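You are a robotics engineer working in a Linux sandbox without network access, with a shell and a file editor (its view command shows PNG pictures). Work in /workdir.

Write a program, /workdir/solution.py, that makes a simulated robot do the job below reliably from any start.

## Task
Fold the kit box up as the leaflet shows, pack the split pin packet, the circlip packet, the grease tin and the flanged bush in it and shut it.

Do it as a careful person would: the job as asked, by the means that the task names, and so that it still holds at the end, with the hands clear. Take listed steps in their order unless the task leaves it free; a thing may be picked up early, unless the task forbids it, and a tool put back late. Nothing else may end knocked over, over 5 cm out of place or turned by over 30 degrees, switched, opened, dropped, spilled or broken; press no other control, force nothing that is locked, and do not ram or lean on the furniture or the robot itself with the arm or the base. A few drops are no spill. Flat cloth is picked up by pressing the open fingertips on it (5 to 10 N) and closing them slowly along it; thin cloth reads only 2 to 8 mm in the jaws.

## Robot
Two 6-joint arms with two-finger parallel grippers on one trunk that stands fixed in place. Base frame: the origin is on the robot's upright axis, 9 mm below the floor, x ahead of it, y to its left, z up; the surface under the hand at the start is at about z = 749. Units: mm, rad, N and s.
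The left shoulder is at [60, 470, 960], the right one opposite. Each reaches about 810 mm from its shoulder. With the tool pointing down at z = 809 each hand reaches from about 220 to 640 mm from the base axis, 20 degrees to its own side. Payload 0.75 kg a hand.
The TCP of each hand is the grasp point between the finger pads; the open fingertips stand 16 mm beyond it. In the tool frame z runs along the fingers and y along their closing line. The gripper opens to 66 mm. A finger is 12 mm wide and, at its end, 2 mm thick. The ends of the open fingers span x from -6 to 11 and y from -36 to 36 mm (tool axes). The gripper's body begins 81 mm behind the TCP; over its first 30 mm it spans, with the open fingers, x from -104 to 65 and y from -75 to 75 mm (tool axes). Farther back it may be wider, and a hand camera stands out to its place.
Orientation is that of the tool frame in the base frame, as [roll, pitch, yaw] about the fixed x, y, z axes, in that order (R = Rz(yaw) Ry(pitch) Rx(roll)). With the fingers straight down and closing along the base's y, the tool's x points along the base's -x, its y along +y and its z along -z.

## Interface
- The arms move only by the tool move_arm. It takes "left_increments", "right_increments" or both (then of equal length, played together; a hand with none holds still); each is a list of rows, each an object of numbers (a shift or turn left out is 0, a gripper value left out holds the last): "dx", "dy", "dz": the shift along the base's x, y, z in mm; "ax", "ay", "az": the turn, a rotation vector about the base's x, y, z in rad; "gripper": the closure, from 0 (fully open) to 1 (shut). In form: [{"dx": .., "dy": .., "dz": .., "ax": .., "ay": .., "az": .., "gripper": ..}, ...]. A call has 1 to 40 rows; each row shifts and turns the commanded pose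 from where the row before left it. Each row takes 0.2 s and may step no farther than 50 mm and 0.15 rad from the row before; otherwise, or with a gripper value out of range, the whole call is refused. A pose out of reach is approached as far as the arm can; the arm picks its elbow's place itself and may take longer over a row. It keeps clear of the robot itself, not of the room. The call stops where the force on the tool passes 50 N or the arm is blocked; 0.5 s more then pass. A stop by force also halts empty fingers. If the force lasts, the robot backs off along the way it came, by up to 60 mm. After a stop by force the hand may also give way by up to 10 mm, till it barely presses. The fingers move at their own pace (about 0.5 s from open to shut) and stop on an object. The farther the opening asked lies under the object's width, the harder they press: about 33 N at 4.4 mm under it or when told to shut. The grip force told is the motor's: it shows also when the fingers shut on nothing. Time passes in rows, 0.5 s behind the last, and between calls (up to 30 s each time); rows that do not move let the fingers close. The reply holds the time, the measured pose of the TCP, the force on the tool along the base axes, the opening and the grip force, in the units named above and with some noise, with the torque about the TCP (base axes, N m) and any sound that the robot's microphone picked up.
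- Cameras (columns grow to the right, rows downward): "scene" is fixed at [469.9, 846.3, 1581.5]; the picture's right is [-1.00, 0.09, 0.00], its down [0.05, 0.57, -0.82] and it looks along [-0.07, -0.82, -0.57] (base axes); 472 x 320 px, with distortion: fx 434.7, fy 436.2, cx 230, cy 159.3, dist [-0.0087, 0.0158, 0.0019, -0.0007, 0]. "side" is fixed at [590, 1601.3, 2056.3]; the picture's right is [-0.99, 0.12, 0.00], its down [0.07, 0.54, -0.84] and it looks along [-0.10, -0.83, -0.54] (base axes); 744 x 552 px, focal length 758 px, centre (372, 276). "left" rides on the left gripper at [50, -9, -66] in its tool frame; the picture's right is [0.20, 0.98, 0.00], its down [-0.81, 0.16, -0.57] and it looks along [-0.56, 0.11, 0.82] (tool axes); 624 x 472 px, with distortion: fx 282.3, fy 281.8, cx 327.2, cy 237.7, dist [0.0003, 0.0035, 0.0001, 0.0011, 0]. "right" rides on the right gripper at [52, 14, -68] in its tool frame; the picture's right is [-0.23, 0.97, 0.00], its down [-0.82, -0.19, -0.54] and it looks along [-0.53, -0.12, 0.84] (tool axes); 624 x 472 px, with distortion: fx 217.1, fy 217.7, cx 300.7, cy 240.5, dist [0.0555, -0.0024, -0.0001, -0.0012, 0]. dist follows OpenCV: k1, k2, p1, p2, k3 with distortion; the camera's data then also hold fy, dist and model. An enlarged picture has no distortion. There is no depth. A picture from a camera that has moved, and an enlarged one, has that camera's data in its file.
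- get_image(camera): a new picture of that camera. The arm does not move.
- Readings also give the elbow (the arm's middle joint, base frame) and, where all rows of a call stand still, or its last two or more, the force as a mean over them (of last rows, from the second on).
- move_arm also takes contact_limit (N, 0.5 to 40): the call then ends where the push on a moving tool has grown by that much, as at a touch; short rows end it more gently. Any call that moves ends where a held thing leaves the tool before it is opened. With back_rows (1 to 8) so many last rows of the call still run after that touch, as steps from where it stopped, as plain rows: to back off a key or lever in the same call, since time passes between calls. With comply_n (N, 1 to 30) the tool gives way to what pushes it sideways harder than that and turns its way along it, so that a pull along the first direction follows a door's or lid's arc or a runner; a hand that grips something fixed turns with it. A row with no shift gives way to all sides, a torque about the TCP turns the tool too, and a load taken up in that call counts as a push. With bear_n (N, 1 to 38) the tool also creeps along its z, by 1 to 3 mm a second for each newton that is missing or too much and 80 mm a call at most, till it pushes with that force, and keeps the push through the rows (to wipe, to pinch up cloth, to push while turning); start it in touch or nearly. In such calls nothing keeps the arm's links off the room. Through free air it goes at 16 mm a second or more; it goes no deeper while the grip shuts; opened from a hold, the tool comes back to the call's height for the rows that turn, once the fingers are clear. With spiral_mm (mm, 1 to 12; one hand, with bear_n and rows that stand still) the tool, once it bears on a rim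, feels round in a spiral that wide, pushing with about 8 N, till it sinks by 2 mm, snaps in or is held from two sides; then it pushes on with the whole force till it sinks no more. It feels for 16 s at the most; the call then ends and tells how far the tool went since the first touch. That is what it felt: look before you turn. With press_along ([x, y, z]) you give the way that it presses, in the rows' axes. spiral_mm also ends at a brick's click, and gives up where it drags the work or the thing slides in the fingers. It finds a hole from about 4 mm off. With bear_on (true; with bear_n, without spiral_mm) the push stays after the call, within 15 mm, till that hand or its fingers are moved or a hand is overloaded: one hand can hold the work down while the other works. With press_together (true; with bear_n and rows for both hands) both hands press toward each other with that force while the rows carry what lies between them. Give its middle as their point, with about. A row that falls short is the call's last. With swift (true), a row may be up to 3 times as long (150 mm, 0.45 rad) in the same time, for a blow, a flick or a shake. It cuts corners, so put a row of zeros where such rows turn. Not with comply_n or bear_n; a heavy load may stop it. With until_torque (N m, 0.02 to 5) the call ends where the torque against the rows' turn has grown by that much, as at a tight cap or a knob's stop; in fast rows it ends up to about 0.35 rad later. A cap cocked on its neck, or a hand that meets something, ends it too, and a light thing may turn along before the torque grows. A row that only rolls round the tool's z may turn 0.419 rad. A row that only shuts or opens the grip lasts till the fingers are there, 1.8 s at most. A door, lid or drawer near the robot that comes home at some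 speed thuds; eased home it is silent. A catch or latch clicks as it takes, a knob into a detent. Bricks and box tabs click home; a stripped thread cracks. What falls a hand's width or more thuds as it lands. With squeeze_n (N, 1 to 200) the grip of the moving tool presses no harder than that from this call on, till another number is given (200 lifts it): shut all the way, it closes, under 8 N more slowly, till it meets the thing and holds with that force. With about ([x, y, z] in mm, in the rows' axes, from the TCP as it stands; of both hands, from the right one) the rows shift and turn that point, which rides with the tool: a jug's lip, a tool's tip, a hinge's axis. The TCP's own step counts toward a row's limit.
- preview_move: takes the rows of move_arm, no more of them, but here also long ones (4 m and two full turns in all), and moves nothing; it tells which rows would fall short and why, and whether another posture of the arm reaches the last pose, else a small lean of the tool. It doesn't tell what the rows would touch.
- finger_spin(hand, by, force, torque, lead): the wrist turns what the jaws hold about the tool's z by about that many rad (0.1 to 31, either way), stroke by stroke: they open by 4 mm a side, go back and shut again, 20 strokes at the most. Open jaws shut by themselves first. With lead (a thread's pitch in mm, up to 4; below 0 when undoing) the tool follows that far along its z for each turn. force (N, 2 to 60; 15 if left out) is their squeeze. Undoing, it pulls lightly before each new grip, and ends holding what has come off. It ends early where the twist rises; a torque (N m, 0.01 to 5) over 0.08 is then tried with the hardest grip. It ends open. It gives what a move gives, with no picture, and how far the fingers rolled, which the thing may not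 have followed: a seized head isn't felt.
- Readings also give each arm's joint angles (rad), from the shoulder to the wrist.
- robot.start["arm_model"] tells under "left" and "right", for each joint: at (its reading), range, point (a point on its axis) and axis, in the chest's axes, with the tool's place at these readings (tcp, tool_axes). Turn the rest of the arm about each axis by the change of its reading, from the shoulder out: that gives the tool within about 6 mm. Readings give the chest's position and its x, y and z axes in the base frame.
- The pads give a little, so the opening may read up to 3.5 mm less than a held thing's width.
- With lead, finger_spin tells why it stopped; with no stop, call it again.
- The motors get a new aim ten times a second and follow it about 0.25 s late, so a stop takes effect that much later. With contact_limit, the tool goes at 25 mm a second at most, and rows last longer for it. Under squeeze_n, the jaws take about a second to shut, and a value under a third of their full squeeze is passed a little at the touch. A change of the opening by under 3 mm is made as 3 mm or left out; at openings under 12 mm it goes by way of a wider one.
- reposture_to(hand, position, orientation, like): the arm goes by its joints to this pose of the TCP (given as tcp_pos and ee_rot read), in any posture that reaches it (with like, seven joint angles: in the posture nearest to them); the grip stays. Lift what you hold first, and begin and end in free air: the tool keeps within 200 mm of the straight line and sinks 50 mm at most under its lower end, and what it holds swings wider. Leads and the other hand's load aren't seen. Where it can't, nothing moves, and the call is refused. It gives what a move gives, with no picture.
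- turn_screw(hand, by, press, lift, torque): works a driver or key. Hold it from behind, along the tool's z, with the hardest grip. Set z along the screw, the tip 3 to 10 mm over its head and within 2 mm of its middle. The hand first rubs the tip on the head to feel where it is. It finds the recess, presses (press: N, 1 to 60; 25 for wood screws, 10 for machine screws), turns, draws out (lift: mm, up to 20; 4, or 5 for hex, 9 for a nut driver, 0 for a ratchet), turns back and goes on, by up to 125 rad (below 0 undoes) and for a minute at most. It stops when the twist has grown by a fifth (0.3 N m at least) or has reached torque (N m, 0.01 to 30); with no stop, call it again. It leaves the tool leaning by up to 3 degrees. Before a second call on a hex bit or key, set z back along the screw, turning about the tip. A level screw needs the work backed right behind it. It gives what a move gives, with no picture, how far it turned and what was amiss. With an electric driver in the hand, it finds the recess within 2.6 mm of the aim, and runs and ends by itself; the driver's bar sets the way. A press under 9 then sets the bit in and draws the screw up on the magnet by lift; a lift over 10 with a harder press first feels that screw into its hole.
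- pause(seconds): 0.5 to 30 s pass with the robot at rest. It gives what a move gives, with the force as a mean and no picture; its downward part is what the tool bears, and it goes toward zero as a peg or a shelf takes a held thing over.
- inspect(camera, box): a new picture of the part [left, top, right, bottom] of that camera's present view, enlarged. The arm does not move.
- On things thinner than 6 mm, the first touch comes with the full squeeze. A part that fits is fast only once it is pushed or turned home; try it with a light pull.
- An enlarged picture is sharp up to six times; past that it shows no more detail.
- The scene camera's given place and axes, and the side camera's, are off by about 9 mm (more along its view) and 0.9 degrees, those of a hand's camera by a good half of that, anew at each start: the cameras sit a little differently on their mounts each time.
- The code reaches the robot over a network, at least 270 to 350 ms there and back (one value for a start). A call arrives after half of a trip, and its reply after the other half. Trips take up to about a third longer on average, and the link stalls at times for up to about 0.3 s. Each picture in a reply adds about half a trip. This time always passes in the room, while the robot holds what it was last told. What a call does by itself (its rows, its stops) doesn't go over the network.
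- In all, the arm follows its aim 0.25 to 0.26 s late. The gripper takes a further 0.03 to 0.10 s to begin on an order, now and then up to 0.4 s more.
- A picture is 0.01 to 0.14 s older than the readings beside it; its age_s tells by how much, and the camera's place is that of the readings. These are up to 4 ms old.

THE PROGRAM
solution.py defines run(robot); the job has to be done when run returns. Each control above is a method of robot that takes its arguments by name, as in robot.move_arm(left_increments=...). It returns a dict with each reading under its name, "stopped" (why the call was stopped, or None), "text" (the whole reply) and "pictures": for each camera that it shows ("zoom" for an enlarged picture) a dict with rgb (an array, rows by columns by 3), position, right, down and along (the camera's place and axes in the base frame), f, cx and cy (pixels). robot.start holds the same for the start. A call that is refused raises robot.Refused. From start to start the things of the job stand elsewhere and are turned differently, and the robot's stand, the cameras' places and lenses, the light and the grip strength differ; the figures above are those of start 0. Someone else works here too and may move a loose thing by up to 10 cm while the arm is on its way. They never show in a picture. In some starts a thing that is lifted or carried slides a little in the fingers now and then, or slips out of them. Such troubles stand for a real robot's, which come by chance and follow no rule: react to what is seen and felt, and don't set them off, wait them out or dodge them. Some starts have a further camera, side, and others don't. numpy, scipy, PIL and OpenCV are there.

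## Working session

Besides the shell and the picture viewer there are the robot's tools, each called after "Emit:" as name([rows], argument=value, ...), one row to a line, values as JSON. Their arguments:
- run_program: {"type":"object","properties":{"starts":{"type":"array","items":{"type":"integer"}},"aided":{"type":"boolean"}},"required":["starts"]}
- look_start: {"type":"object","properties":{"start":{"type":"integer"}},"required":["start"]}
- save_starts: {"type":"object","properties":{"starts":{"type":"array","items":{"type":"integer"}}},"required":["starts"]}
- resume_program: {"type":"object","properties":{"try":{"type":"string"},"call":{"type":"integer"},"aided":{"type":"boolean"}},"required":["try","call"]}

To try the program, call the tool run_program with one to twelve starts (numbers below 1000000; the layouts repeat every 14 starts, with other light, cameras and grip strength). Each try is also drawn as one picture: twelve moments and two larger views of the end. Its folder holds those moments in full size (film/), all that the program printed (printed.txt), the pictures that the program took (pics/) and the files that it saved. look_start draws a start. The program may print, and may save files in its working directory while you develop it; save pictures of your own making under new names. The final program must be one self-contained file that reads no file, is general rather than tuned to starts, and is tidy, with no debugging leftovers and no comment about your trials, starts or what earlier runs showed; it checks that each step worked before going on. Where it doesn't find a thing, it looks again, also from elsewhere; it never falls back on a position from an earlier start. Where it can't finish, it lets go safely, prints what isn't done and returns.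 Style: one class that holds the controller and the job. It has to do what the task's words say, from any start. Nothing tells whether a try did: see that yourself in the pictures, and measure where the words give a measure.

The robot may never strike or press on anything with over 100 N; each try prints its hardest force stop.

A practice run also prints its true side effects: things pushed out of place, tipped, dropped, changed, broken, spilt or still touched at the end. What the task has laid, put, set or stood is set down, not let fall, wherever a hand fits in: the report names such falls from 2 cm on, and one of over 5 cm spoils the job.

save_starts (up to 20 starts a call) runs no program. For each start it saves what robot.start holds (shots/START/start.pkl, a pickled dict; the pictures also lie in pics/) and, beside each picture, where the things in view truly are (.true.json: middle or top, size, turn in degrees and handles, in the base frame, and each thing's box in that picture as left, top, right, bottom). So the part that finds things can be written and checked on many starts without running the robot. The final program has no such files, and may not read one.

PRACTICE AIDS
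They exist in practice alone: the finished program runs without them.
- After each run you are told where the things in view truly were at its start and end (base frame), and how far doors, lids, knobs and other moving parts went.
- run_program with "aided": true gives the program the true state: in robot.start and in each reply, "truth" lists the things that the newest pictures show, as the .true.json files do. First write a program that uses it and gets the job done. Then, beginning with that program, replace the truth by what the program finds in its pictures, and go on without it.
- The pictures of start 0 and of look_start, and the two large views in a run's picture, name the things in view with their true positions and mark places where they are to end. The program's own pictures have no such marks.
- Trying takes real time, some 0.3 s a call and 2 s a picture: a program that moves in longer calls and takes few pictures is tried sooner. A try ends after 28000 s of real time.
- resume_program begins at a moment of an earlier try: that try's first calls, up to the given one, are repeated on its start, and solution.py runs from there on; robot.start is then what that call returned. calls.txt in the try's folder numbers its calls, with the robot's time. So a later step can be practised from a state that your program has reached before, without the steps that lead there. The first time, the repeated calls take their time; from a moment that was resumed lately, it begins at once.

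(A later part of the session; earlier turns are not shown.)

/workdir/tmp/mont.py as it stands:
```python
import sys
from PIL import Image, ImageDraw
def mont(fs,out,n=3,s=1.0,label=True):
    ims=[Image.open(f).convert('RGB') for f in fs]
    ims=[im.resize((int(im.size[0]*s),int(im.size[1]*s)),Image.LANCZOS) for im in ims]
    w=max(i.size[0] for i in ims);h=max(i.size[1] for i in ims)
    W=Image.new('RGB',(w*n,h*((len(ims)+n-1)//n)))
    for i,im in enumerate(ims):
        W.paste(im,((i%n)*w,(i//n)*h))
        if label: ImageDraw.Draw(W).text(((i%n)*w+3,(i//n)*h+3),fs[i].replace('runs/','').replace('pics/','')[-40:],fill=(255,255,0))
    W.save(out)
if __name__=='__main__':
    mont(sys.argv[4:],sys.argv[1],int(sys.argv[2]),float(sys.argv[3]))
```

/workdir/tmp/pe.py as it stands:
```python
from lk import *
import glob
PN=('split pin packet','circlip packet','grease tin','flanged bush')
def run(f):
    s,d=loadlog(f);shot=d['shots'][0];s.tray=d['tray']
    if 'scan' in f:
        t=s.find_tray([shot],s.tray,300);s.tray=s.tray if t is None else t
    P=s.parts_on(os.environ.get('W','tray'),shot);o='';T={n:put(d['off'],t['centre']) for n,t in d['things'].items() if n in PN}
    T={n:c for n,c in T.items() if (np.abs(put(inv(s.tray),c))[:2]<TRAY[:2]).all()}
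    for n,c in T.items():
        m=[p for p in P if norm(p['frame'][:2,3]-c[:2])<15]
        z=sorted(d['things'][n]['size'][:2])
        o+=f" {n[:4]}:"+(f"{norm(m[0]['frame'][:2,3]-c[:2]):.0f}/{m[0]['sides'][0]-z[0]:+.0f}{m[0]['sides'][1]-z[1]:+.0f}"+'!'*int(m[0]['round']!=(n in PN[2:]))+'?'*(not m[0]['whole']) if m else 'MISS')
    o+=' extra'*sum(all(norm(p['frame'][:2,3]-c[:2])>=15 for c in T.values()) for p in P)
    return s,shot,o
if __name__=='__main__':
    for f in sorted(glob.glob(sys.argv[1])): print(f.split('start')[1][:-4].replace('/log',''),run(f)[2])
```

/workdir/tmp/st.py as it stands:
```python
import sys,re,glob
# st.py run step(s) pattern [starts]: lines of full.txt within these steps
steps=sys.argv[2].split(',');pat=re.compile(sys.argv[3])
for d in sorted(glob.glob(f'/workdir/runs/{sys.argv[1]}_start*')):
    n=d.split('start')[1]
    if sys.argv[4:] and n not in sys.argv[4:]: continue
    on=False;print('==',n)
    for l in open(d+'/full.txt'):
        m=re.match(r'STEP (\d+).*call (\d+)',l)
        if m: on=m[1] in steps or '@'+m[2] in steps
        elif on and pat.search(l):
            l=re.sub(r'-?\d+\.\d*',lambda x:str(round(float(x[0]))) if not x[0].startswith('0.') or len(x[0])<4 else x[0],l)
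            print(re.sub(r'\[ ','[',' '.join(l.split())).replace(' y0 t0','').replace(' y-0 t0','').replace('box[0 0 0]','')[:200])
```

```bash
cd /workdir; sed -n 570,592p runs/109_start237/calls.txt | cut -c1-330; ls runs/109_start237/pics | awk -F_ '$1>=560 && $1<=740' | tr '\n' ' '; cat tmp/pv.py
```

```text
570 1370.2 s move_arm
571 1371.6 s move_arm
572 1372.0 s get_image
573 1374.7 s move_arm
574 1376.6 s move_arm
575 1378.8 s move_arm
576 1381.5 s move_arm
577 1383.4 s pause
578 1385.2 s move_arm
579 1390.8 s move_arm
580 1394.1 s move_arm
581 1395.8 s move_arm
582 1396.1 s inspect
583 1396.6 s get_image
584 1399.0 s move_arm
585 1400.4 s move_arm
586 1401.8 s move_arm
587 1404.4 s move_arm
588 1405.9 s move_arm
589 1407.4 s move_arm
590 1410.0 s move_arm
591 1410.3 s inspect
592 1410.8 s get_image
568_zoom.json 568_zoom.png 569_right.json 569_right.png 575_right.json 575_right.png 582_right.json 582_right.png 595_zoom.json 595_zoom.png 596_right.json 596_right.png 602_right.json 602_right.png 607_right.json 607_right.png 619_zoom.json 619_zoom.png 620_right.json 620_right.png 626_right.json 626_right.png 629_right.json 629_right.png 639_zoom.json 639_zoom.png 640_right.json 640_right.png 649_zoom.json 649_zoom.png 650_right.json 650_right.png 657_zoom.json 657_zoom.png 658_right.json 658_right.png 662_right.json 662_right.png 666_right.json 666_right.png 670_right.json 670_right.png 676_right.json 676_right.png 679_right.json 679_right.png 686_zoom.json 686_zoom.png 687_right.json 687_right.png 692_zoom.json 692_zoom.png 693_right.json 693_right.png 697_right.json 697_right.png 700_right.json 700_right.png 703_right.json 703_right.png 706_right.json 706_right.png 709_right.json 709_right.png 716_zoom.json 716_zoom.png 717_right.json 717_right.png 723_zoom.json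 723_zoom.png 724_right.json 724_right.png 727_right.json 727_right.png 730_right.json 730_right.png 733_right.json 733_right.png 736_right.json 736_right.png 740_right.json 740_right.png from pe import *
ims=[]
for a in sys.argv[1:]:
    f=glob.glob('../runs/'+a.replace(':','*/log_*').replace('@','_start')+'*.pkl')[0];s,shot,o=run(f);print(o)
    g=lattice([(-130,130)]*2+[(0,0)],2/3);n=int(len(g)**.5);g=g.reshape(n,n,3)
    sp=s.pixels(shot,put(inv(shot['pose'])@s.tray,g+8*EZ)).astype('f4')
    im=cv2.remap((shot['rgb']*(.6+.4*shot['free'][...,None])).astype('u1'),sp,None,cv2.INTER_CUBIC)
    m=cv2.resize(s.solid[110:371,110:371],(n,n),interpolation=0);cv2.drawContours(im,cv2.findContours(m,0,1)[0],-1,(255,0,255),1);ims.append(im)
grid(ims,3)
```

```bash
cd /workdir; sed -n 1,420p dev/core.py
```

```text
"""Folds the kit box, packs the four parts from the tray into it and shuts it."""
import contextlib
import copy
import itertools
import re

import cv2
import numpy as np
from scipy.ndimage import map_coordinates
from scipy.optimize import least_squares
from scipy.signal import fftconvolve
from scipy.spatial import ConvexHull
from scipy.spatial.transform import Rotation

inv, norm, rad = np.linalg.inv, np.linalg.norm, np.radians
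deg = np.degrees  # dev
EX, EY, EZ = np.eye(3)


def rx(a):
    c, s = np.cos(a), np.sin(a)
    return np.array([[1, 0, 0], [0, c, -s], [0, s, c]])


def ry(a):
    c, s = np.cos(a), np.sin(a)
    return np.array([[c, 0, s], [0, 1, 0], [-s, 0, c]])


def rz(a):
    c, s = np.cos(a), np.sin(a)
    return np.array([[c, -s, 0], [s, c, 0], [0, 0, 1]])


def turn(vector):
    return cv2.Rodrigues(np.array(vector, float))[0]


def turn_of(matrix):
    return Rotation.from_matrix(matrix).as_rotvec()


def pose(rotation=None, place=(0, 0, 0)):
    frame = np.eye(4)
    frame[:3, 3] = place
    if rotation is not None:
        frame[:3, :3] = rotation
    return frame


def put(frame, points):
    return np.asarray(points, float) @ frame[:3, :3].T + frame[:3, 3]


def unit(vector):
    vector = np.asarray(vector, float)
    return vector / np.maximum(norm(vector, axis=-1, keepdims=True), 1e-9)


def heading(frame):
    return np.arctan2(frame[1, 0], frame[0, 0])


def blend(first, second, share):
    swing = turn(share * turn_of(second[:3, :3] @ first[:3, :3].T))
    return pose(swing @ first[:3, :3], first[:3, 3] + share * (second[:3, 3] - first[:3, 3]))


def lattice(spans, step):
    axes = [np.linspace(low, high, int(np.ceil((high - low) / step)) + 1) for low, high in spans]
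    return np.stack(np.meshgrid(*axes, indexing='ij'), -1).reshape(-1, len(spans))


def sample(image, pixels):
    return map_coordinates(image, [pixels[..., 1], pixels[..., 0]], order=1, mode='constant')


# The arms. Joint angles are mirrored for the left arm so that both share one model.
HANDS = {'left': -1, 'right': 1}
OTHER = {'left': 'right', 'right': 'left'}
UPPER_ARM, FOREARM, HAND = np.array([59.55, 0, 300]), 300.0, 199.8
LOW = np.array([-3.05, -1.81, 0.25, -3.05, -1.83, -3.05])
HIGH = np.array([3.05, 1.22, 3.10, 3.05, 2.19, 3.05])
GIVE = np.array([18, 4, 4, 40, 15, 40]) * 1e-3      # rad per N m
TIP = pose(place=(4.2, 0, 16))                         # the fingertips in the tool frame
OPEN = 66.0
FINGER = np.array([(x, y, z) for z, xs, ys in (
    (16, (-2, 10), (0, 2)), (-32, (-18, 21), (3, 22)), (-50, (-25, 29), (5, 26)),
    (-62, (-25, 27), (5, 26)), (-80, (-20, 15), (5, 26))) for x in xs for y in ys], float)
FINGER_FACES = np.unique(ConvexHull(FINGER).equations.round(3), axis=0)
BLOCKS = np.array([((-38, 32), (-75, 75), (-112, -81)), ((-106, -30), (-25, 25), (-135, -84)),
                   ((-32, 32), (-38, 38), (-225, -110)), ((36, 68), (-32, 32), (-92, -56))], float)
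BALL = 34 * np.r_[np.eye(3), -np.eye(3), unit(list(itertools.product((1, -1), repeat=3)))]
PLATFORM = lattice([(-200, 184), (-620, 620), (772, 838)], 2000)
SHELL = np.concatenate([lattice(block, 30) for block in BLOCKS])

# The blank, in its own frame: x to the right, y toward the lid, z up from the bench.
# Each panel: its parent, a point on its crease, the crease's axis and its outline.
CARD = 3.0
BENCH = 742.0                                          # a first guess; the cameras measure it


def both_halves(half):
    return half + [(-x, y) for x, y in reversed(half)]


PANELS = {
    'floor': (None, None, None, both_halves([(101.5, -71.5), (101.5, 71.5)])),
    'front': ('floor', (0, -71.5), -EX, both_halves([(103, -120.7), (103, -77.5), (101.5, -71.5)])),
    'top': ('front', (0, -120.7), -EX, both_halves([(99, -127.7), (99, -120.7)])),
    'inner': ('top', (0, -127.7), -EX, both_halves(
        [(39, -174.8), (41, -177.7), (71, -177.7), (73, -174.8), (96.4, -174.8), (99, -127.7)])),
    'back': ('floor', (0, 71.5), EX, both_halves([(101.3, 71.5), (101.3, 120.7)])),
    'lid': ('back', (0, 120.7), EX, both_halves([(97, 120.7), (97, 254.2)])),
    'flap': ('lid', (0, 254.2), EX, both_halves([(92.4, 254.2), (80.3, 294.3)])),
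}
for _s in (1, -1):
    for _name, _parent, _point, _axis, _outline in (
            ('side', 'floor', (101.5, 0), -_s * EY,
             [(101.5, -68.2), (150.7, -68.2), (150.7, 68.2), (101.5, 68.2)]),
            ('front ear', ('side', _s), (126.7, -68.2), -EX,
             [(104.5, -128.4), (138.8, -128.4), (148.7, -108.3), (148.7, -68.2), (104.5, -68.2)]),
            ('back ear', ('side', _s), (126.7, 68.2), EX,
             [(104.5, 68.2), (148.7, 68.2), (148.7, 104.3), (138.8, 124.5), (104.5, 124.5)]),
            ('wing', 'lid', (97, 187), -_s * EY,
             [(97, 126.8), (104.2, 128), (113.4, 133.7), (122.6, 144.1), (130.6, 157.1),
              (137.8, 171.3), (137.8, 231.2), (97, 247.3)])):
        PANELS[_name, _s] = (_parent, (_s * _point[0], _point[1]), _axis,
                             [(_s * x, y) for x, y in _outline][::_s])
CREASES = [name for name in PANELS if name != 'floor']


def rim_points():
    """Points round each panel: its number, the place, the way out, and the number of the panel creased there."""
    for number, (name, panel) in enumerate(PANELS.items()):
        ring = np.pad(panel[3], ((0, 0), (0, 1)))
        for a, b in zip(ring, np.roll(ring, -1, 0)):
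            length, way = norm(b - a), unit(b - a)
            out = np.cross(way, EZ)
            crease = sum(k for k, (parent, point, axis, _) in enumerate(PANELS.values())
                         if k and (parent == name or k == number) and abs(axis @ way) > .99 and abs((a[:2] - point) @ out[:2]) < 1)
            for along in np.linspace(2.5, length - 2.5, int(length / 5) + 1) if length > 8 else ():
                yield number, a + along * way, out, crease


RIMS = [np.array(column) for column in zip(*rim_points())]
BOUNDS = np.array([np.resize(ConvexHull(panel[3]).equations, (8, 3)) for panel in PANELS.values()])


class Core:
    """Controller."""
    squeeze = 200
    dry = clicked = False

    def __init__(self, robot):
        self.robot = robot
        self.now = robot.start
        chest = np.array(robot.start['chest position'])
        self.shoulder = {h: chest + robot.start['arm_model'][h]['point'][1] for h in HANDS}
        self.zero = {h: np.zeros(6) for h in HANDS}          # true joint angles less the readings
        self.mount = {}                                      # each hand camera in its tool frame
        self.aim = {h: pose(place=8 * EZ) @ self.reading(h) for h in HANDS}      # the commanded pose
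        self.drift = {h: np.zeros(6) for h in HANDS}         # the way each joint last moved
        self.push = {h: np.zeros(3) for h in HANDS}
        self.width = {h: self.now[h + '_gripper_width'] for h in HANDS}
        self.goal = {h: self.joints(h) for h in HANDS}
        self.lag, self.lag_spread = {}, {}
        for hand in HANDS:
            self.lag[hand] = np.r_[np.zeros(6), 2.5, 2, 6, 1.5, 3, 4, 2, 4, 2, 1.4, np.zeros(6)]
            spread = np.r_[3, 3, 4, 15, 15, 8, .5, .5, 5, 1, 2, 2, 1, 2, 1, .4, np.ones(6)]
            self.lag_spread[hand] = np.diag(spread ** 2)
            self.mount[hand] = inv(self.reading(hand)) @ self.lens_pose(robot.start['pictures'][hand])
        self.fixed = {name: self.lens_pose(shot) for name, shot in robot.start['pictures'].items()
                      if name not in HANDS}
        self.lens = {name: {k: v for k, v in shot.items() if k != 'rgb'}
                     for name, shot in robot.start['pictures'].items()}
        self.rest = {'left': np.array([-.55, -.2, 1.85, 0, 1.45, 0]), 'right': np.array([.3, -.2, 1.85, 0, 1.45, 0])}
        self.box = None
        self.fold = dict.fromkeys(CREASES, 0.0)

    # ------------------------------------------------------------------ kinematics

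    def chain(self, hand, q):
        """The joints' axes, a point on each axis, and the tool frame."""
        waist = rz(q[0])
        elbow = self.shoulder[hand] + waist @ ry(q[1]) @ UPPER_ARM
        fore = waist @ ry(q[1] + q[2]) @ rz(q[3])
        wrist = elbow + FOREARM * fore[:, 2]
        tool = fore @ ry(q[4]) @ rz(q[5])
        axes = np.array([EZ, waist[:, 1], waist[:, 1], fore[:, 2], fore[:, 1], tool[:, 2]])
        points = np.array([self.shoulder[hand]] * 2 + [elbow] + [wrist] * 3)
        return axes, points, pose(tool, wrist + HAND * tool[:, 2])

    def solve(self, hand, tool, near):
        """The joint angles nearest to `near` for a tool frame; out of reach, the stretched arm."""
        wrist = tool[:3, 3] - HAND * tool[:3, 2] - self.shoulder[hand]
        upper, crank = norm(UPPER_ARM), np.arctan2(UPPER_ARM[0], UPPER_ARM[2])
        bend = np.arccos(np.clip((wrist @ wrist - upper ** 2 - FOREARM ** 2) / (2 * upper * FOREARM), -1, 1))
        lean = (np.arctan2(np.hypot(*wrist[:2]), wrist[2])
                - np.arctan2(FOREARM * np.sin(bend), upper + FOREARM * np.cos(bend)))
        waist = np.arctan2(wrist[1], wrist[0])
        m = (rz(waist) @ ry(lean + bend)).T @ tool[:3, :3]
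        q = np.array([waist, lean - crank, bend + crank, np.arctan2(m[1, 2], m[0, 2]),
                      np.arccos(np.clip(m[2, 2], -1, 1)), np.arctan2(m[2, 1], -m[2, 0])])
        if near is None:
            return q
        flipped = q + [0, 0, 0, np.pi, -2 * q[4], np.pi]
        options = [near + (x - near + np.pi) % (2 * np.pi) - np.pi for x in (q, flipped)]
        return min(options, key=lambda x: np.abs(x - near).sum())

    def reading(self, hand):
        return pose(Rotation.from_euler('xyz', self.now[hand + '_ee_rot']).as_matrix(),
                    self.now[hand + '_tcp_pos'])

    def joints(self, hand):
        if self.dry:
            return self.goal[hand]
        s = HANDS[hand]
        told = np.delete(self.now[hand + '_joint angles'], 2) * [s, 1, 1, s, 1, s]
        tool = self.reading(hand)
        axes, points, model = self.chain(hand, told)
        miss = np.r_[(tool[:3, 3] - model[:3, 3]) / .1, turn_of(tool[:3, :3] @ model[:3, :3].T) / 1e-3]
        slope = np.r_[np.cross(axes, model[:3, 3] - points).T / .1, axes.T / 1e-3]
        return told + np.linalg.solve(slope.T @ slope + np.eye(6) / 7e-4 ** 2, slope.T @ miss)

    def tip_at(self, hand, q):
        return self.chain(hand, q + self.zero[hand])[2] @ TIP

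    def joints_for(self, hand, tip, near):
        zero = self.zero[hand]
        return self.solve(hand, tip @ inv(TIP), None if near is None else near + zero) - zero

    def tip(self, hand):
        """Where the fingertips truly are."""
        return self.tip_at(hand, self.joints(hand))

    def wanted(self, hand):
        """Where the fingertips were last sent."""
        return self.tip_at(hand, self.goal[hand])

    # ------------------------------------------------------------------ motion

    def lag_terms(self, hand, q, drift, relief=0):
        """Maps the lag model (aim offset, sag, friction, local rest) to each joint's lag in rad."""
        axes, points, tool = self.chain(hand, q)
        weights = ((1, .79, .27 * points[1] + .73 * points[2]), (2, .73, .37 * points[2] + .63 * points[3]),
                   (5, .96, put(tool, (-15, 0, -106))))
        load = np.zeros(6)
        for last, mass, place in weights:
            load[:last + 1] += (np.cross(place - points, -9.81e-3 * mass * EZ) * axes).sum(1)[:last + 1]
        slope = np.r_[np.cross(axes, tool[:3, 3] - points).T * 1e-3, axes.T * .2]
        offset = np.linalg.solve(slope.T @ slope + 1e-4 * np.eye(6), slope.T) * [1, 1, 1, .2, .2, .2]
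        return 1e-3 * np.c_[offset, np.diag(load)[:, [1, 2, 4]], -np.diag(drift),
                            -np.eye(6)[1] * drift * np.abs(load - relief), np.eye(6)]

    def learn_lag(self, hand, travel):
        """Kalman update of the lag model from an arm at rest in free air."""
        q = self.joints(hand)
        terms = self.lag_terms(hand, q, self.drift[hand])
        axes, points, tool = self.chain(hand, q)
        slope = np.r_[np.cross(axes, tool[:3, 3] - points).T / .6, axes.T / 4e-3]
        miss = slope @ (q - self.solve(hand, self.aim[hand], q) - terms @ self.lag[hand])
        terms = slope @ terms
        spread = self.lag_spread[hand]
        spread[-6:, -6:] += np.diag([1, 2, 3, 2, 2, 2]) ** 2 * min(1, .1 + 3 * travel)
        gain = spread @ terms.T @ inv(terms @ spread @ terms.T + np.eye(6))
        self.lag[hand] = self.lag[hand] + gain @ miss
        self.lag_spread[hand] = spread - gain @ terms @ spread
        self.advance(hand, self.lag[hand][:6] * np.repeat((1, 1e-3), 3))
        self.lag[hand][:6] = 0

    def advance(self, hand, step):
        self.aim[hand] = pose(turn(step[3:]) @ self.aim[hand][:3, :3], self.aim[hand][:3, 3] + step[:3])

    def row(self, hand, q, push, width):
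        """The rows that bring the joints to q, with the fingertips pushing as asked."""
        self.drift[hand] = np.clip(self.drift[hand] + (q - self.goal[hand]) / 8e-4, -1, 1)
        self.goal[hand], self.push[hand], self.width[hand] = q, push, width
        axes, points, tool = self.chain(hand, q)
        torque = np.cross(axes, (tool @ TIP)[:3, 3] - points) @ push * 1e-3
        order = q - self.lag_terms(hand, q, self.drift[hand], torque) @ self.lag[hand] + GIVE * torque
        aim, last = self.chain(hand, order)[2], self.aim[hand]
        step = np.r_[aim[:3, 3] - last[:3, 3], turn_of(aim[:3, :3] @ last[:3, :3].T)]
        step /= max(1, norm(step[:3]) / 45, norm(step[3:]) / .14)
        self.advance(hand, step)
        row = dict(zip(('dx', 'dy', 'dz', 'ax', 'ay', 'az'), step.tolist()))
        return dict(row, gripper=float(np.clip(1 - width / OPEN, 0, 1)))

    def play(self, tracks, free=True):
        """Plays one list of (joints, push, width) for each hand, a row for each entry."""
        if self.dry:
            for hand, track in tracks.items():
                self.goal[hand], self.push[hand], self.width[hand] = track[-1]
            return
        before, length, done = dict(self.goal), max(map(len, tracks.values())), 0
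        while done < length:
            count = -(-(length - done) // -(-(length - done) // 40))
            rows = {hand + '_increments': [self.row(hand, *track[min(done + k, len(track) - 1)]) for k in range(count)]
                    for hand, track in tracks.items()}
            self.now = self.robot.move_arm(**rows, squeeze_n=self.squeeze)
            self.clicked |= 'click' in self.now['text']
            fault = self.now['stopped']
            if fault:
                for hand in HANDS:
                    if self.push[hand].any():
                        tracks.setdefault(hand, [(self.goal[hand], self.push[hand], self.width[hand])])
                    self.resume(hand)
                slip = re.search(r'row (\d+).*left the tool', fault)
                if not slip:
                    raise RuntimeError(f"a move was {fault.split(' (the')[0]}")
                print('  slip stop', slip[1])  # dev
                count = int(slip[1]) - (done + int(slip[1]) == length)
            done += count
        for hand in tracks:
            if hand + ' hand out of reach' in self.now['text']:
                print('  out of reach', hand)  # dev
                self.resume(hand)
                if norm((self.tip(hand) - self.tip_at(hand, tracks[hand][-1][0]))[:3, 3]) > 12:
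                    raise RuntimeError(f'the {hand} hand fell short')
            elif free and norm(self.push[hand]) < .01:
                self.learn_lag(hand, np.abs(self.goal[hand] - before[hand]).max())

    def resume(self, hand):
        """Takes the commanded pose up again after a stop, which leaves the arm floating where it is."""
        q = self.goal[hand] = self.joints(hand)
        self.push[hand], self.drift[hand] = np.zeros(3), np.zeros(6)
        self.aim[hand] = self.chain(hand, q - self.lag_terms(hand, q, self.drift[hand]) @ self.lag[hand])[2]
        self.lag_spread[hand][:6, :6] += np.diag([4, 4, 4, 12, 12, 12]) ** 2

    def track(self, hand, tips, speed, push=None, width=None, slack=.02):
        """Rows through the fingertip poses, eased in and out; push and width change on the way."""
        rate, last = min(.55, speed / 60), self.wanted(hand)
        postures, places, times = [self.goal[hand]], [-1], [0]
        for index, tip in enumerate(tips):
            length, angle = norm(tip[:3, 3] - last[:3, 3]), norm(turn_of(tip[:3, :3] @ last[:3, :3].T))
            count = int(max(length / 8, angle / .03)) + 1
            for share in np.arange(1, count + 1) / count:
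                q = self.joints_for(hand, blend(last, tip, share), postures[-1])
                times.append(times[-1] + max(length / count / speed, angle / count / rate,
                                             np.abs(q - postures[-1]).max() / rate / 1.2, 1e-3))
                postures.append(q)
                places.append(index - 1 + share)
            last = tip
        asked, postures = postures, np.clip(postures, LOW, HIGH)
        if np.abs(postures - asked)[1:].max() > slack:
            raise RuntimeError(f'the {hand} hand cannot reach')
        count = int(np.ceil(times[-1] / .2)) + 2
        pace = np.minimum(1, np.minimum(np.arange(1, count + 1) / 2, np.arange(count, 0, -1) / 3))
        pushes = np.vstack([self.push[hand], self.push[hand] if push is None else push])
        widths = np.atleast_1d(self.width[hand] if width is None else width)
        rows = []
        for share in np.cumsum(pace) / pace.sum():
            place = np.interp(share * times[-1], times, places)
            stage = share if len(pushes) == 2 else place + 1
            rows.append((np.array([np.interp(share * times[-1], times, column) for column in postures.T]),
                         np.array([np.interp(stage, np.arange(len(pushes)), column) for column in pushes.T]),
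                         np.interp(place, np.arange(len(widths)), widths)))
        return rows

    def move(self, hand, *tips, speed=100, push=None, width=None, free=True):
        self.play({hand: self.track(hand, tips or [self.wanted(hand)], speed, push, width)}, free)

    def withdraw(self, hand, *tips, speed=100):
        """A move away from the work, in which a joint may stay at its limit."""
        self.play({hand: self.track(hand, tips, speed, slack=np.inf)})

    def settle(self, hand, within=1.0):
        for _ in range(3):
            if norm(self.tip(hand)[:3, 3] - self.wanted(hand)[:3, 3]) < within:
                break
            goal, self.goal[hand] = self.goal[hand], self.joints(hand)
            self.play({hand: [(goal, self.push[hand], self.width[hand])]})

    def wait(self, seconds):
        if not self.dry:
            self.now = self.robot.pause(seconds=seconds)

    def swing(self, hand, q, width=None):
        """Goes through free air by the joints."""
        start = self.goal[hand]
        tips = [self.tip_at(hand, start + share * (q - start)) for share in np.linspace(0, 1, 13)[1:]]
        self.move(hand, *tips, speed=170, width=width)

    # ------------------------------------------------------------------ cameras

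    @staticmethod
    def lens_pose(shot):
        u, _, v = np.linalg.svd(np.c_[shot['right'], shot['down'], shot['along']])
        return pose(u @ v, shot['position'])

    @staticmethod
    def pixels(shot, points):
        """Projects points given in the camera's frame."""
        depth = np.maximum(points[..., 2], 1e-3)
        x, y = points[..., 0] / depth, points[..., 1] / depth
        k = shot.get('dist', np.zeros(5))
        r = np.minimum(x * x + y * y, 3.5)
        gain = 1 + r * (k[0] + r * (k[1] + r * k[4]))
        a, b = np.clip(x, -2, 2), np.clip(y, -2, 2)
        u = x * gain + 2 * k[2] * a * b + k[3] * (r + 2 * a * a)
        v = y * gain + 2 * k[3] * a * b + k[2] * (r + 2 * b * b)
        return np.stack([shot['f'] * u + shot['cx'], shot.get('fy', shot['f']) * v + shot['cy']], -1)

    def hulls(self, hand, q, width):
        """The arm as convex lumps, each given by its corners."""
        _, points, tool = self.chain(hand, q + self.zero[hand])
        crank = points[1] + rz(q[0]) @ ry(q[1]) @ (UPPER_ARM * EZ)
        return ([put(tool, (FINGER + width / 2 * EY) * [1, s, 1]) for s in (1, -1)]
                + [put(tool, list(itertools.product(*block))) for block in BLOCKS]
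                + [np.r_[points[2] + BALL, points[3] + BALL], np.r_[points[1] + 1.6 * BALL, points[2] + BALL, crank + BALL]])

    def shoot(self, camera, about=None, radius=200):
        """A picture with its true camera pose and a mask of what the arms leave in sight."""
        if about is None:
            shot = dict(self.robot.get_image(camera=camera)['pictures'][camera])
        else:
            lens = self.lens[camera]
            centre = put(inv(self.fixed[camera]), about)
            middle, reach = self.pixels(lens, centre), lens['f'] * radius / centre[2] * np.array([1.25, .85])
            size = 2 * np.array([lens['cx'], lens['cy']])
```

```bash
cd /workdir/tmp; P=../runs/109_start237/pics; python mont.py m.png 3 0.9 $P/575_right.png $P/582_right.png $P/596_right.png $P/602_right.png $P/607_right.png $P/629_right.png; ls ../runs/109_start237/ | tr '\n' ' ' | cut -c1-2500
```

```text
calls.txt film film.png full.txt lag.pkl log_0082_look.pkl log_0095_look.pkl log_0106_look.pkl log_0123_look.pkl log_0138_look.pkl log_0152_look.pkl log_0160_look.pkl log_0177_look.pkl log_0202_look.pkl log_0213_look.pkl log_0228_look.pkl log_0247_look.pkl log_0279_look.pkl log_0291_look.pkl log_0299_look.pkl log_0311_look.pkl log_0318_look.pkl log_0326_look.pkl log_0345_look.pkl log_0359_look.pkl log_0378_look.pkl log_0391_look.pkl log_0403_look.pkl log_0419_look.pkl log_0434_look.pkl log_0445_look.pkl log_0470_look.pkl log_0494_look.pkl log_0500_scan.pkl log_0504_near.pkl log_0514_look.pkl log_0520_laid.pkl log_0526_near.pkl log_0540_look.pkl log_0546_laid.pkl log_0551_near.pkl log_0563_look.pkl log_0569_laid.pkl log_0572_near.pkl log_0583_look.pkl log_0592_look.pkl log_0604_review.pkl log_0608_scan.pkl log_0629_look.pkl log_0638_review.pkl log_0641_scan.pkl log_0658_look.pkl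 log_0668_review.pkl log_0671_scan.pkl log_0689_look.pkl log_0693_near.pkl log_0705_scan.pkl log_0722_look.pkl log_0725_near.pkl log_0742_look.pkl log_0754_review.pkl log_0758_scan.pkl log_0775_look.pkl log_0784_review.pkl log_0787_scan.pkl log_0806_look.pkl log_0815_review.pkl pics printed.txt solution.py state_106.pkl state_152.pkl state_177.pkl state_202.pkl state_213.pkl state_247.pkl state_279.pkl state_345.pkl state_403.pkl state_445.pkl state_494.pkl state_520.pkl state_546.pkl state_569.pkl state_604.pkl state_638.pkl state_64.pkl state_668.pkl state_702.pkl state_754.pkl state_784.pkl state_815.pkl 
```

View /workdir/tmp/m.png

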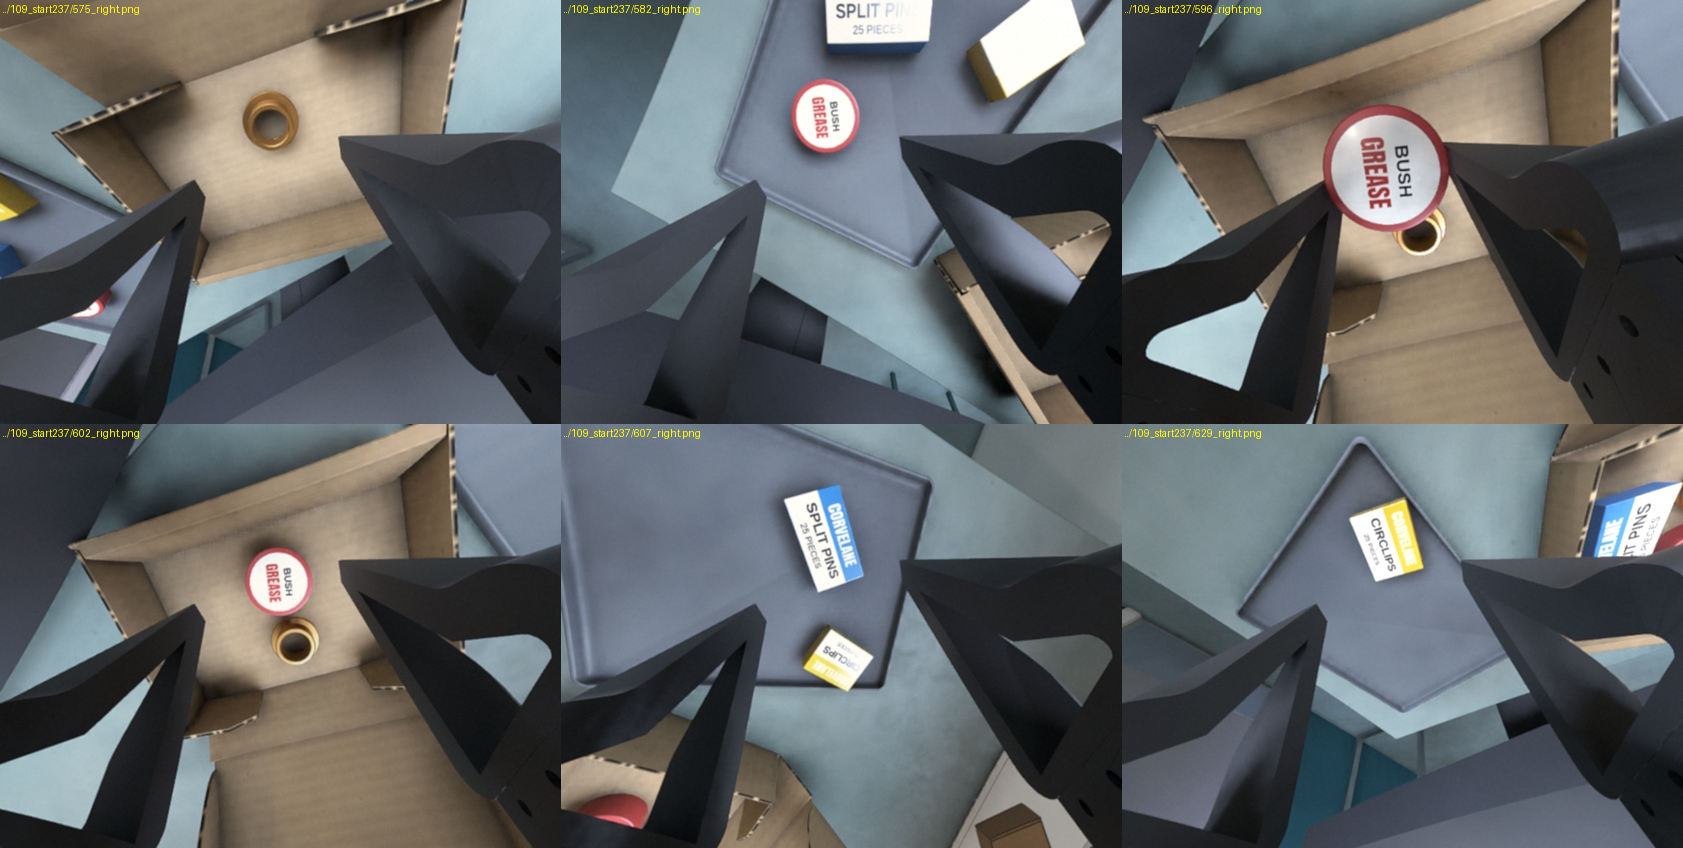

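```bash
cd /workdir; sed -n 1,222p dev/see.py
```

```text
from core import *

TRAY = np.array([93.0, 112.0, 13.0])                   # half its sides along the rim, and the rim's height
TRAY_FLOOR, PART_HEIGHT, FLANGE = 3.5, 17.5, 5.5
LEAFLET = np.array([210.0, 155.0, 265.0])              # half its width, and its top edge from its foot
SHAPES = {('front', 'top', 'inner'): ((0, 0, 0), (0, 30, 8), (25, 45, 10), (52, 50, 15), (52, 60, 50), (52, 45, 105), (90, 86, 94)),
          ('back', 'lid', 'flap'): ((0, 0, 0), (0, 0, 45), (20, 10, 48), (40, 6, 48), (40, 25, 55), (5, 25, 55), (48, 43, 55),
                                    (69, 47, 55), (86, 60, 55), (86, 79, 92), (89, 91, 86))}
GRID = lattice([(-240, 240), (-240, 240), (0, 0)], 1).reshape(481, 481, 3)
CORNERS = (np.repeat(range(len(PANELS)), 12),
           np.concatenate([np.c_[np.resize(panel[3], (12, 2)), [CARD / 2] * 12] for panel in PANELS.values()]))


def border(half, step):
    """Points round a rectangle, and the way out at each."""
    rows = [(side * half[k] * way + along * np.cross(way, EZ), side * way)
            for k, way in enumerate((EX, EY)) for side in (1, -1)
            for along in np.linspace(6 - half[1 - k], half[1 - k] - 6, int(2 * half[1 - k] / step))]
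    return np.array(rows).transpose(1, 0, 2)


def disc(radius):
    return cv2.getStructuringElement(cv2.MORPH_ELLIPSE, (2 * radius + 1,) * 2)


def outlines(mask):
    return cv2.findContours(mask, cv2.RETR_EXTERNAL, cv2.CHAIN_APPROX_NONE)[0]


class See(Core):
    fast = ()

    def find_leaflet(self, shots):
        """The middle of the leaflet's foot, by its bright border and its dark drawings."""
        marks = [(x, 4, 0, -1) for x in range(-200, 201, 20)]
        marks += [(210 * side, up, side, 0) for side in (1, -1) for up in (17, 50, 85, 145, 230)] * 2
        marks += [(x, up, 0, way) for x in range(60, 141, 20) for up, way in ((17, 1), (85, -1))]
        marks += [(middle + side * half, up, -side, 0) for side in (1, -1) for middle, half, up in (
            (100, 48, 50), (-100, 56, 50), (-52, 34, 145), (50, 30, 145), (150, 45, 145), (-150, 42, 230))]
        x, up, *ways = np.array(marks, float).T
        level = self.box[2, 3] * EZ
        share, place = self.search(shots, 'light', .04, np.c_[x, up / 2, up * .866] + level, np.c_[(*ways, 0 * x)],
                                   ((0, 1200), (-1000, 600)), rad(np.arange(-210, -20, 2.5)), 8)
        self.share = share  # dev
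        return place @ pose(place=level) if share > .3 else None

    def find_tray(self, shots, about, reach, taken=()):
        points, ways = border(TRAY, 10)
        points, ways, level = np.r_[points + 4 * ways, points - 4 * ways], np.r_[-ways, ways], self.box[2, 3] * EZ
        points += level + 11 * EZ
        for reach, yaws, step in ((reach, np.arange(-45, 45, 3), 4), (170, np.arange(-3, 4), 2.5)):
            share, about = self.search(shots, 'light', .015, points, ways, np.add.outer(about[:2, 3], (-reach, reach)),
                                       heading(about) + rad(yaws), step, taken=taken)
        self.share = share  # dev
        return about @ pose(place=level) if share > .2 else None

    def stand_out(self, shot, ground, zones, height):
        """Where, at a height over the ground, the picture differs from each zone's plain colour, and where it sees at all."""
        spots = self.pixels(shot, put(inv(shot['pose']) @ ground, GRID + height * EZ)).astype('f4')
        sight = cv2.remap(shot['free'], spots, None, cv2.INTER_NEAREST) > .99
        view = np.log(cv2.GaussianBlur(cv2.remap(shot['rgb'], spots, None, cv2.INTER_LINEAR), (0, 0), .8) + 15.)
        zones = [zone for zone in zones if (sight & zone).sum() > 3000]
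        odd = sight & np.any(zones, 0)
        for zone in zones:
            view -= np.median(view[sight & zone], 0)
            for _ in range(3):
                plain = sight & zone & (np.ptp(view, axis=2) < .15) & (np.abs(view.mean(2)) < .25)
                view -= (GRID + EZ) @ np.linalg.lstsq((GRID + EZ)[plain], view[plain], rcond=None)[0]
            odd &= ~zone | (np.hypot(np.ptp(view, axis=2), np.maximum(view.mean(2), 0)) > .25)
        odd = cv2.morphologyEx(cv2.morphologyEx(odd.astype('u1'), cv2.MORPH_CLOSE, disc(2)), cv2.MORPH_OPEN, disc(1))
        for ring in outlines(odd):
            cv2.fillPoly(odd, [cv2.convexHull(ring) if np.ptp(ring, axis=0).max() < 60 else ring], 1)
        return odd, sight

    def find_parts(self, shot, ground, zones):
        """The footprints of the parts on a ground made of plain zones: first those that lie flat, then those on edge."""
        layers, sights = zip(*[self.stand_out(shot, ground, zones, height) for height in (1, PART_HEIGHT, 2 * PART_HEIGHT)])
        flat, sight, parts = layers[0] * layers[1], cv2.erode((sights[0] & sights[1]).astype('u1'), disc(2)), []
        on_edge = layers[1] * layers[2] * (1 - cv2.dilate(cv2.erode(flat, disc(13)), disc(22)))
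        self.solid = flat.copy()  # dev
        for solid, core, longest in ((flat, 13, 78), (flat, 16, 78), (flat, 18, 82), (flat, 13, 82), (on_edge, 6, 90)):
            gap, owner = cv2.distanceTransformWithLabels(1 - cv2.erode(solid, disc(core)), cv2.DIST_L2, 5)
            for label in range(1, owner.max() + 1):
                blob = cv2.morphologyEx(solid * (owner == label) * (gap < 1.35 * core), cv2.MORPH_OPEN, disc(4))
                if not blob.any():
                    continue
                ring = max(outlines(blob), key=len)[:, 0, ::-1]
                middle, sides, angle = cv2.minAreaRect(GRID[tuple(ring.T)][:, :2].astype('f4'))
                if min(sides) < 58 and 30 < max(sides) < longest:
                    solid[blob > 0] = 0
                    parts.append(dict(frame=ground @ pose(rz(rad(angle + 90 * (sides[0] > sides[1]))), (*middle, 0)),
                                      sides=np.sort(sides), whole=sight[tuple(ring.T)].all(),
                                      round=core > 6 and cv2.contourArea(cv2.convexHull(ring)) < .86 * sides[0] * sides[1]))
        return parts

    # ------------------------------------------------------------------ the half folded box

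    def locate(self, shots, skip, reach, step):
        """Searches round the box's last place for where its rims fit best."""
        moves = lattice([(-reach, reach)] * 2 + [(-reach, reach)], step)
        boxes = np.array([self.box @ pose(rz(a / 160), (x, y, 0)) for x, y, a in moves])
        score = -norm(moves, axis=1) / reach * .1
        for shot in shots:
            owner, flat, outward, alone = self.rims(shot, self.box, self.fold, 2)
            keep, frames, views = alone & ~np.isin(owner, skip), self.frames(self.fold), inv(shot['pose']) @ boxes
            inner, outer = (self.pixels(shot, self.folded(frames, owner, flat + way * outward)[keep] @ views[:, :3, :3].transpose(0, 2, 1)
                                        + views[:, None, :3, 3]) for way in (-step, step))
            score += (np.clip(sample(shot['hue'], inner) - sample(shot['hue'], outer), -.06, .06)
                      * sample(shot['free'], inner) * sample(shot['free'], outer)).sum(1)
        self.box = boxes[score.argmax()]

    def shadow(self, shot, fold):
        """The card's outline in a picture of a quarter of the size."""
        mask, view = np.zeros(shot['free'][::4, ::4].shape, 'u1'), inv(shot['pose']) @ self.box
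        spots = self.pixels(shot, put(view, self.folded(self.frames(fold), *CORNERS)))
        for ring in np.clip(4 * spots, -1e5, 1e5).astype('i4').reshape(len(PANELS), -1, 2):
            cv2.fillConvexPoly(mask, cv2.convexHull(ring), 1, shift=4)
        return mask > 0

    def tint(self, shot):
        """For each pixel of that size: its area in square cm, counted against the card where it lacks the card's colour."""
        hue, free, inside = shot['hue'][::4, ::4], shot['free'][::4, ::4] > .99, self.shadow(shot, self.fold)
        if min((free & inside).sum(), (free & ~inside).sum()) < 200:
            return 0 * hue
        card, ground = np.percentile(hue[free & inside], 60), np.percentile(hue[free & ~inside], 40)
        area = (.4 * norm(shot['pose'][:3, 3] - put(self.box, (0, 0, 25))) / shot['f']) ** 2
        return free * min(area, .2) * np.clip((4 * hue - 2 * card - 2 * ground) / max(card - ground, .06), -1, 1)

    def evidence(self, shots, fold):
        """How well the pictures bear these folds out, by the card's rims and its outline."""
        finds = [self.match(shot, self.box, fold, 2.5, 2) for shot in shots]
        return sum(2 * np.minimum(found['strength'] / 8, 1).sum() - .7 * len(found['sought'])
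                   + .5 * shot['tint'][self.shadow(shot, fold)].sum() for shot, found in zip(shots, finds))

    def refine(self, shots, spread, reaches):
        """Fits the box's place and folds to the rims; returns the share of them that was found."""
        box, fold = self.box, np.array([self.fold[name] for name in CREASES])
        scale = np.r_[.05, 8, 8, [spread[name] for name in CREASES], [1.2] * 3 * len(shots)]

        def errors(x):
            y = x * scale
            self.box, self.fold = box @ pose(rz(y[0]), (*y[1:3], 0)), dict(zip(CREASES, fold + y[3:3 + len(fold)]))
            frames = self.frames(self.fold)
            parts = [self.misses(shot, found, pose(place=slip) @ inv(shot['pose']) @ self.box, frames)
                     for shot, found, slip in zip(shots, finds, y[3 + len(fold):].reshape(-1, 3))]
            gaps = np.concatenate(parts) / reach * 3
            return np.r_[np.sign(gaps) * np.sqrt(np.log1p(gaps ** 2)) * .7, x]
        x = np.zeros(len(scale))
        for reach in reaches:
            finds = [self.match(shot, self.box, self.fold, reach) for shot in shots]
            x = least_squares(errors, x, max_nfev=8).x
            rest = errors(x)[:-len(x)]
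        return (np.abs(rest) < .8).sum() / (sum(len(found['sought']) for found in finds) + 30)

    def fit(self, shots, changed):
        """The box's place and folds from pictures, where the creases named may be far from their guess."""
        moving = set(changed)
        for name in CREASES:
            if PANELS[name][0] in moving:
                moving.add(name)
        skip, start, fits = [k for k, name in enumerate(PANELS) if name in moving], (self.box, self.fold), []
        for reach, step in ((24, 4), (126, 7)):
            self.box, self.fold = start
            self.locate(shots, skip, reach, step)
            self.refine(shots, dict.fromkeys(CREASES, .5), (6, 3))
            for shot in shots:
                shot['tint'] = self.tint(shot)
            for name in sorted(changed, key=CREASES.index) + [name for name in CREASES if name not in self.fast]:
                guess, rate = start[1][name], .12 if name in changed else .3
                most = np.clip(guess + 25, 30 * (name in changed), 97 if name in ('back', 'lid') else 180)
                angles = {self.fold[name], *np.arange(0, most, 5 if name in changed else 8.)}
                self.fold = max(({**self.fold, name: angle} for angle in angles),
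                                key=lambda fold: self.evidence(shots, fold) - rate * min(abs(fold[name] - guess), 30)
                                - 4 * (name not in changed and fold[name] != self.fold[name]))
            loose = [name for name in CREASES if name in changed or abs(self.fold[name] - start[1][name]) > 3]
            share = self.refine(shots, {name: 8 if name in loose else 1 for name in CREASES}, (5, 3, 2))
            fits.append((share, self.box, self.fold))
            if share > .35:
                break
        share, self.box, self.fold = fits[-1 if share > fits[0][0] + .05 else 0]
        self.fold = {name: start[1][name] if name in self.fast else angle * (angle > 3.5 or start[1][name] < 0)
                     for name, angle in self.fold.items()}
        return share

    def refit(self, shots):
        """As fit, for a box that may have sprung into any of its usual shapes."""
        start, fits = (self.box, self.fold), []
        for moved in (False, True):
            self.box, self.fold = start
            for shot in shots:
                shot['tint'] = self.tint(shot)
            if moved:
                self.fit(shots, ())
            for names, shapes in SHAPES.items():
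                if names[0] not in self.fast:
                    self.fold = max([self.fold] + [{**self.fold, **dict(zip(names, shape))} for shape in shapes],
                                    key=lambda fold: self.evidence(shots, fold))
                    share = self.fit(shots, names)
            fits.append((share, self.box, self.fold))
            if share > .5:
                break
        share, self.box, self.fold = max(fits, key=lambda fit: fit[0])
        if share < .15:
            self.box, self.fold = start
            raise RuntimeError('the box is not to be made out')

    def glance(self):
        middle = put(self.box, (0, 50, 25))
        shots = [self.shoot(camera, middle, 240) for camera in self.fixed]
        for hand in HANDS:
            if not shots or unit(put(inv(self.tip(hand) @ inv(TIP) @ self.mount[hand]), middle))[2] > .3 and norm((self.tip(hand)[:3, 3] - middle)[:2]) < 330:
                shots.append(self.shoot(hand))
        return shots

    def look(self, expect=(), place=None):
        """Brings the box's place and folds up to date, from what is expected and what the cameras show."""
        self.fold.update(expect)
        self.box = self.box if place is None else place
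        start = self.box, self.fold
        if not self.dry and self.fit(self.glance(), list(expect)) < .12:
            self.box, self.fold = start
            raise RuntimeError('the box is not where it should be')
```

```bash
cd /workdir/tmp; P=../runs/109_start237/pics; python mont.py m.png 3 0.9 $P/626_right.png $P/640_right.png $P/650_right.png $P/662_right.png $P/679_right.png $P/709_right.png
```

```text
(no output)
```

View /workdir/tmp/m.png

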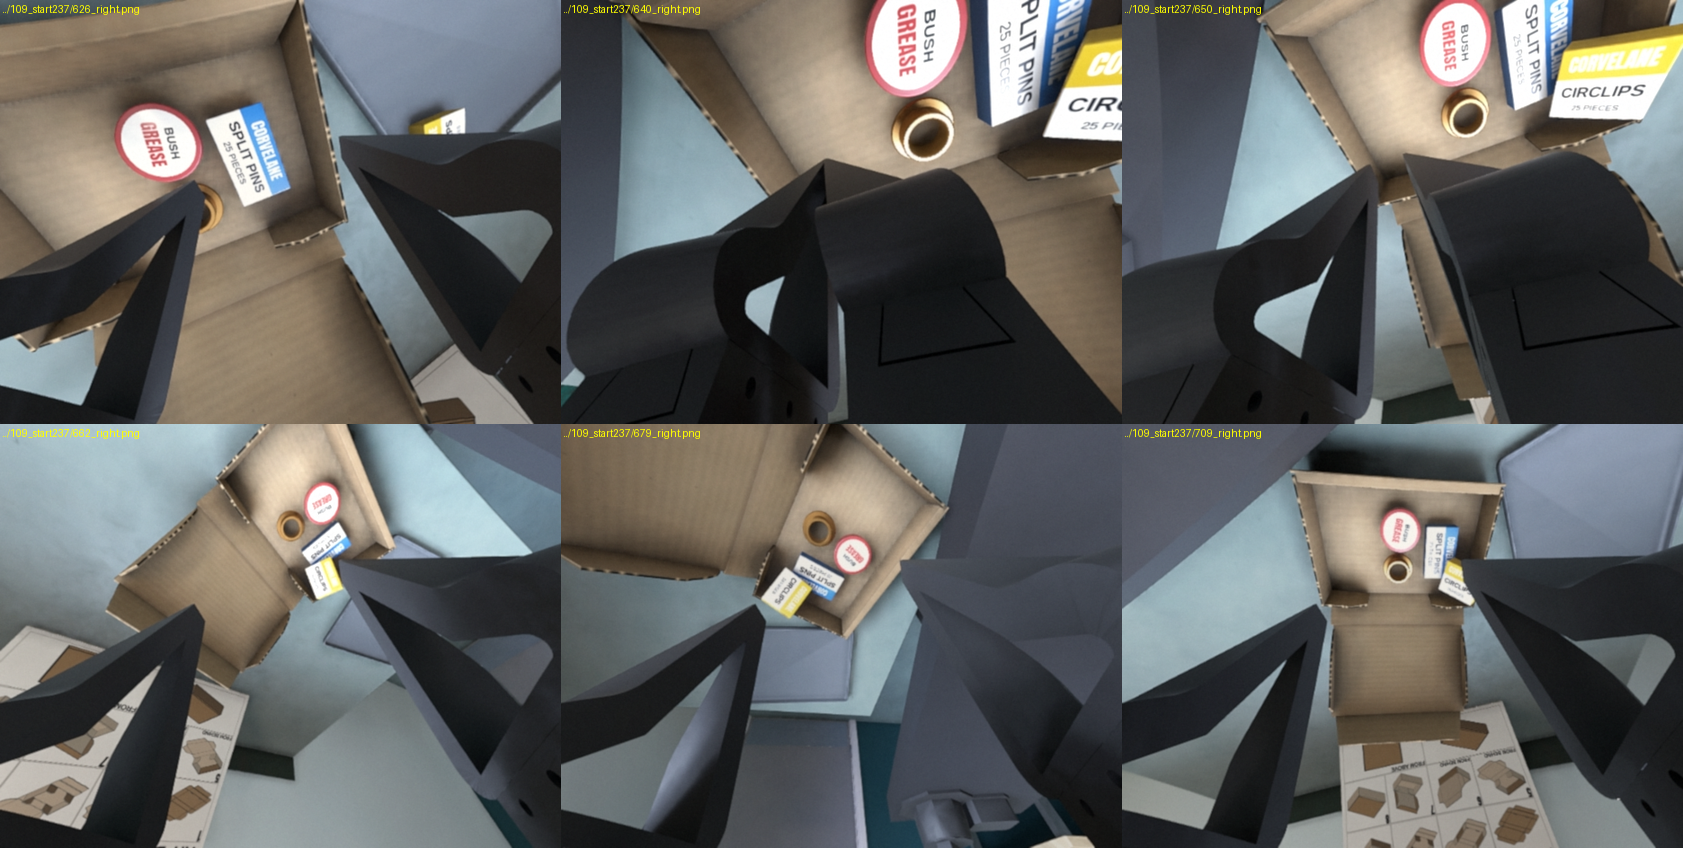

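```bash
cd /workdir; python tmp/st.py 109 12 'grip|slip|hold|scan|laid|seen|part' 253 254 | cut -c1-220; python tmp/st.py 109 2 . 256 | head -20; grep -h -B3 "pack part.*no hold" runs/{078,081,082,085,087,094,100,101}_start*/full.txt | grep -E "grip|slip|hold" | cut -c1-160
```

```text
== 253
part [464 62] [50 51] True
[567] grip:  | r [-264 -112 13] e[-2 1 1] F[0 0 1] w0 g6
pack part 2 of 4: the right hand has no hold
scan 0.78 [(array([407, 5]), array([51, 51]), True, 'tray'), (array([460, -56]), array([42, 51]), False, 'tray'), (array([513, 7]), array([42, 69]), False, 'tray')]
part [404 7] [50 51] True
[609] grip:  | r [-178 -106 6 ] e[2 1 -2] F[1 1 2] w48 g12
[620] laid:  | r [0 -23 7] e[0 0 -1] F[-1 1 0] w48 g12
seen [0 -23 3 ] [46 49]
== 254
part [483 224] [44 45] True
[560] grip: box[1 0 0] | l [-306 -188 11] e[1 0 0] F[0 0 0] w44 g12
[564] grip: box[1 0 0] | l [-306 -189 15] e[1 -1 1] F[-1 2 0] w44 g12
[568] grip: box[1 0 0] | l [-306 -188 17] e[0 0 0] F[0 1 0] w43 g12
slip stop 7
pack part 2 of 4: the left hand has no hold
scan 0.73 [(array([494, 144]), array([48, 49]), True, 'tray'), (array([501, 93]), array([44, 52]), False, 'tray'), (array([542, 152]), array([41, 64]), False, 'tray')]
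part [491 140] [49 50] True
[624] grip: box[1 0 0] | l [-271 -110 21] e[-6 4 13] F[-2 0 12] w44 g12
[635] laid: box[1 0 0] | l [-1 31 16] e[-1 -1 0] F[-1 -6 4] w44 g12
seen [2 38 3 ] [44 44]
== 256
choose r (1, 32, 0) card 18
choose l ((-40, -100), 35, 0, 45) limits 13
fold the right back ear: a move was stopped in row 1 (right hand): the force on the tool passed its limit at 57 N
[253] look 0.55 BAD Rbe 20/-7: box[1 -1 1] y0 t1 Rbe=-7 front=-4
choose r (0, 0) 18
[269] review BAD Rbe 20/-7: box[1 -1 1] y0 t1
choose r (1, 32, 10) 18
choose l ((-40, -100), 35, 0, 45) limits 13
[283] ear: box[-1 1 0] y1 t0 Rbe=136 Rs=82 front=-1 | r [81 46 33] e[0 1 1] F[2 -1 -2] w3 g33
[291] look 0.63: box[0 -1 0] Rbe=79 Rs=85
```

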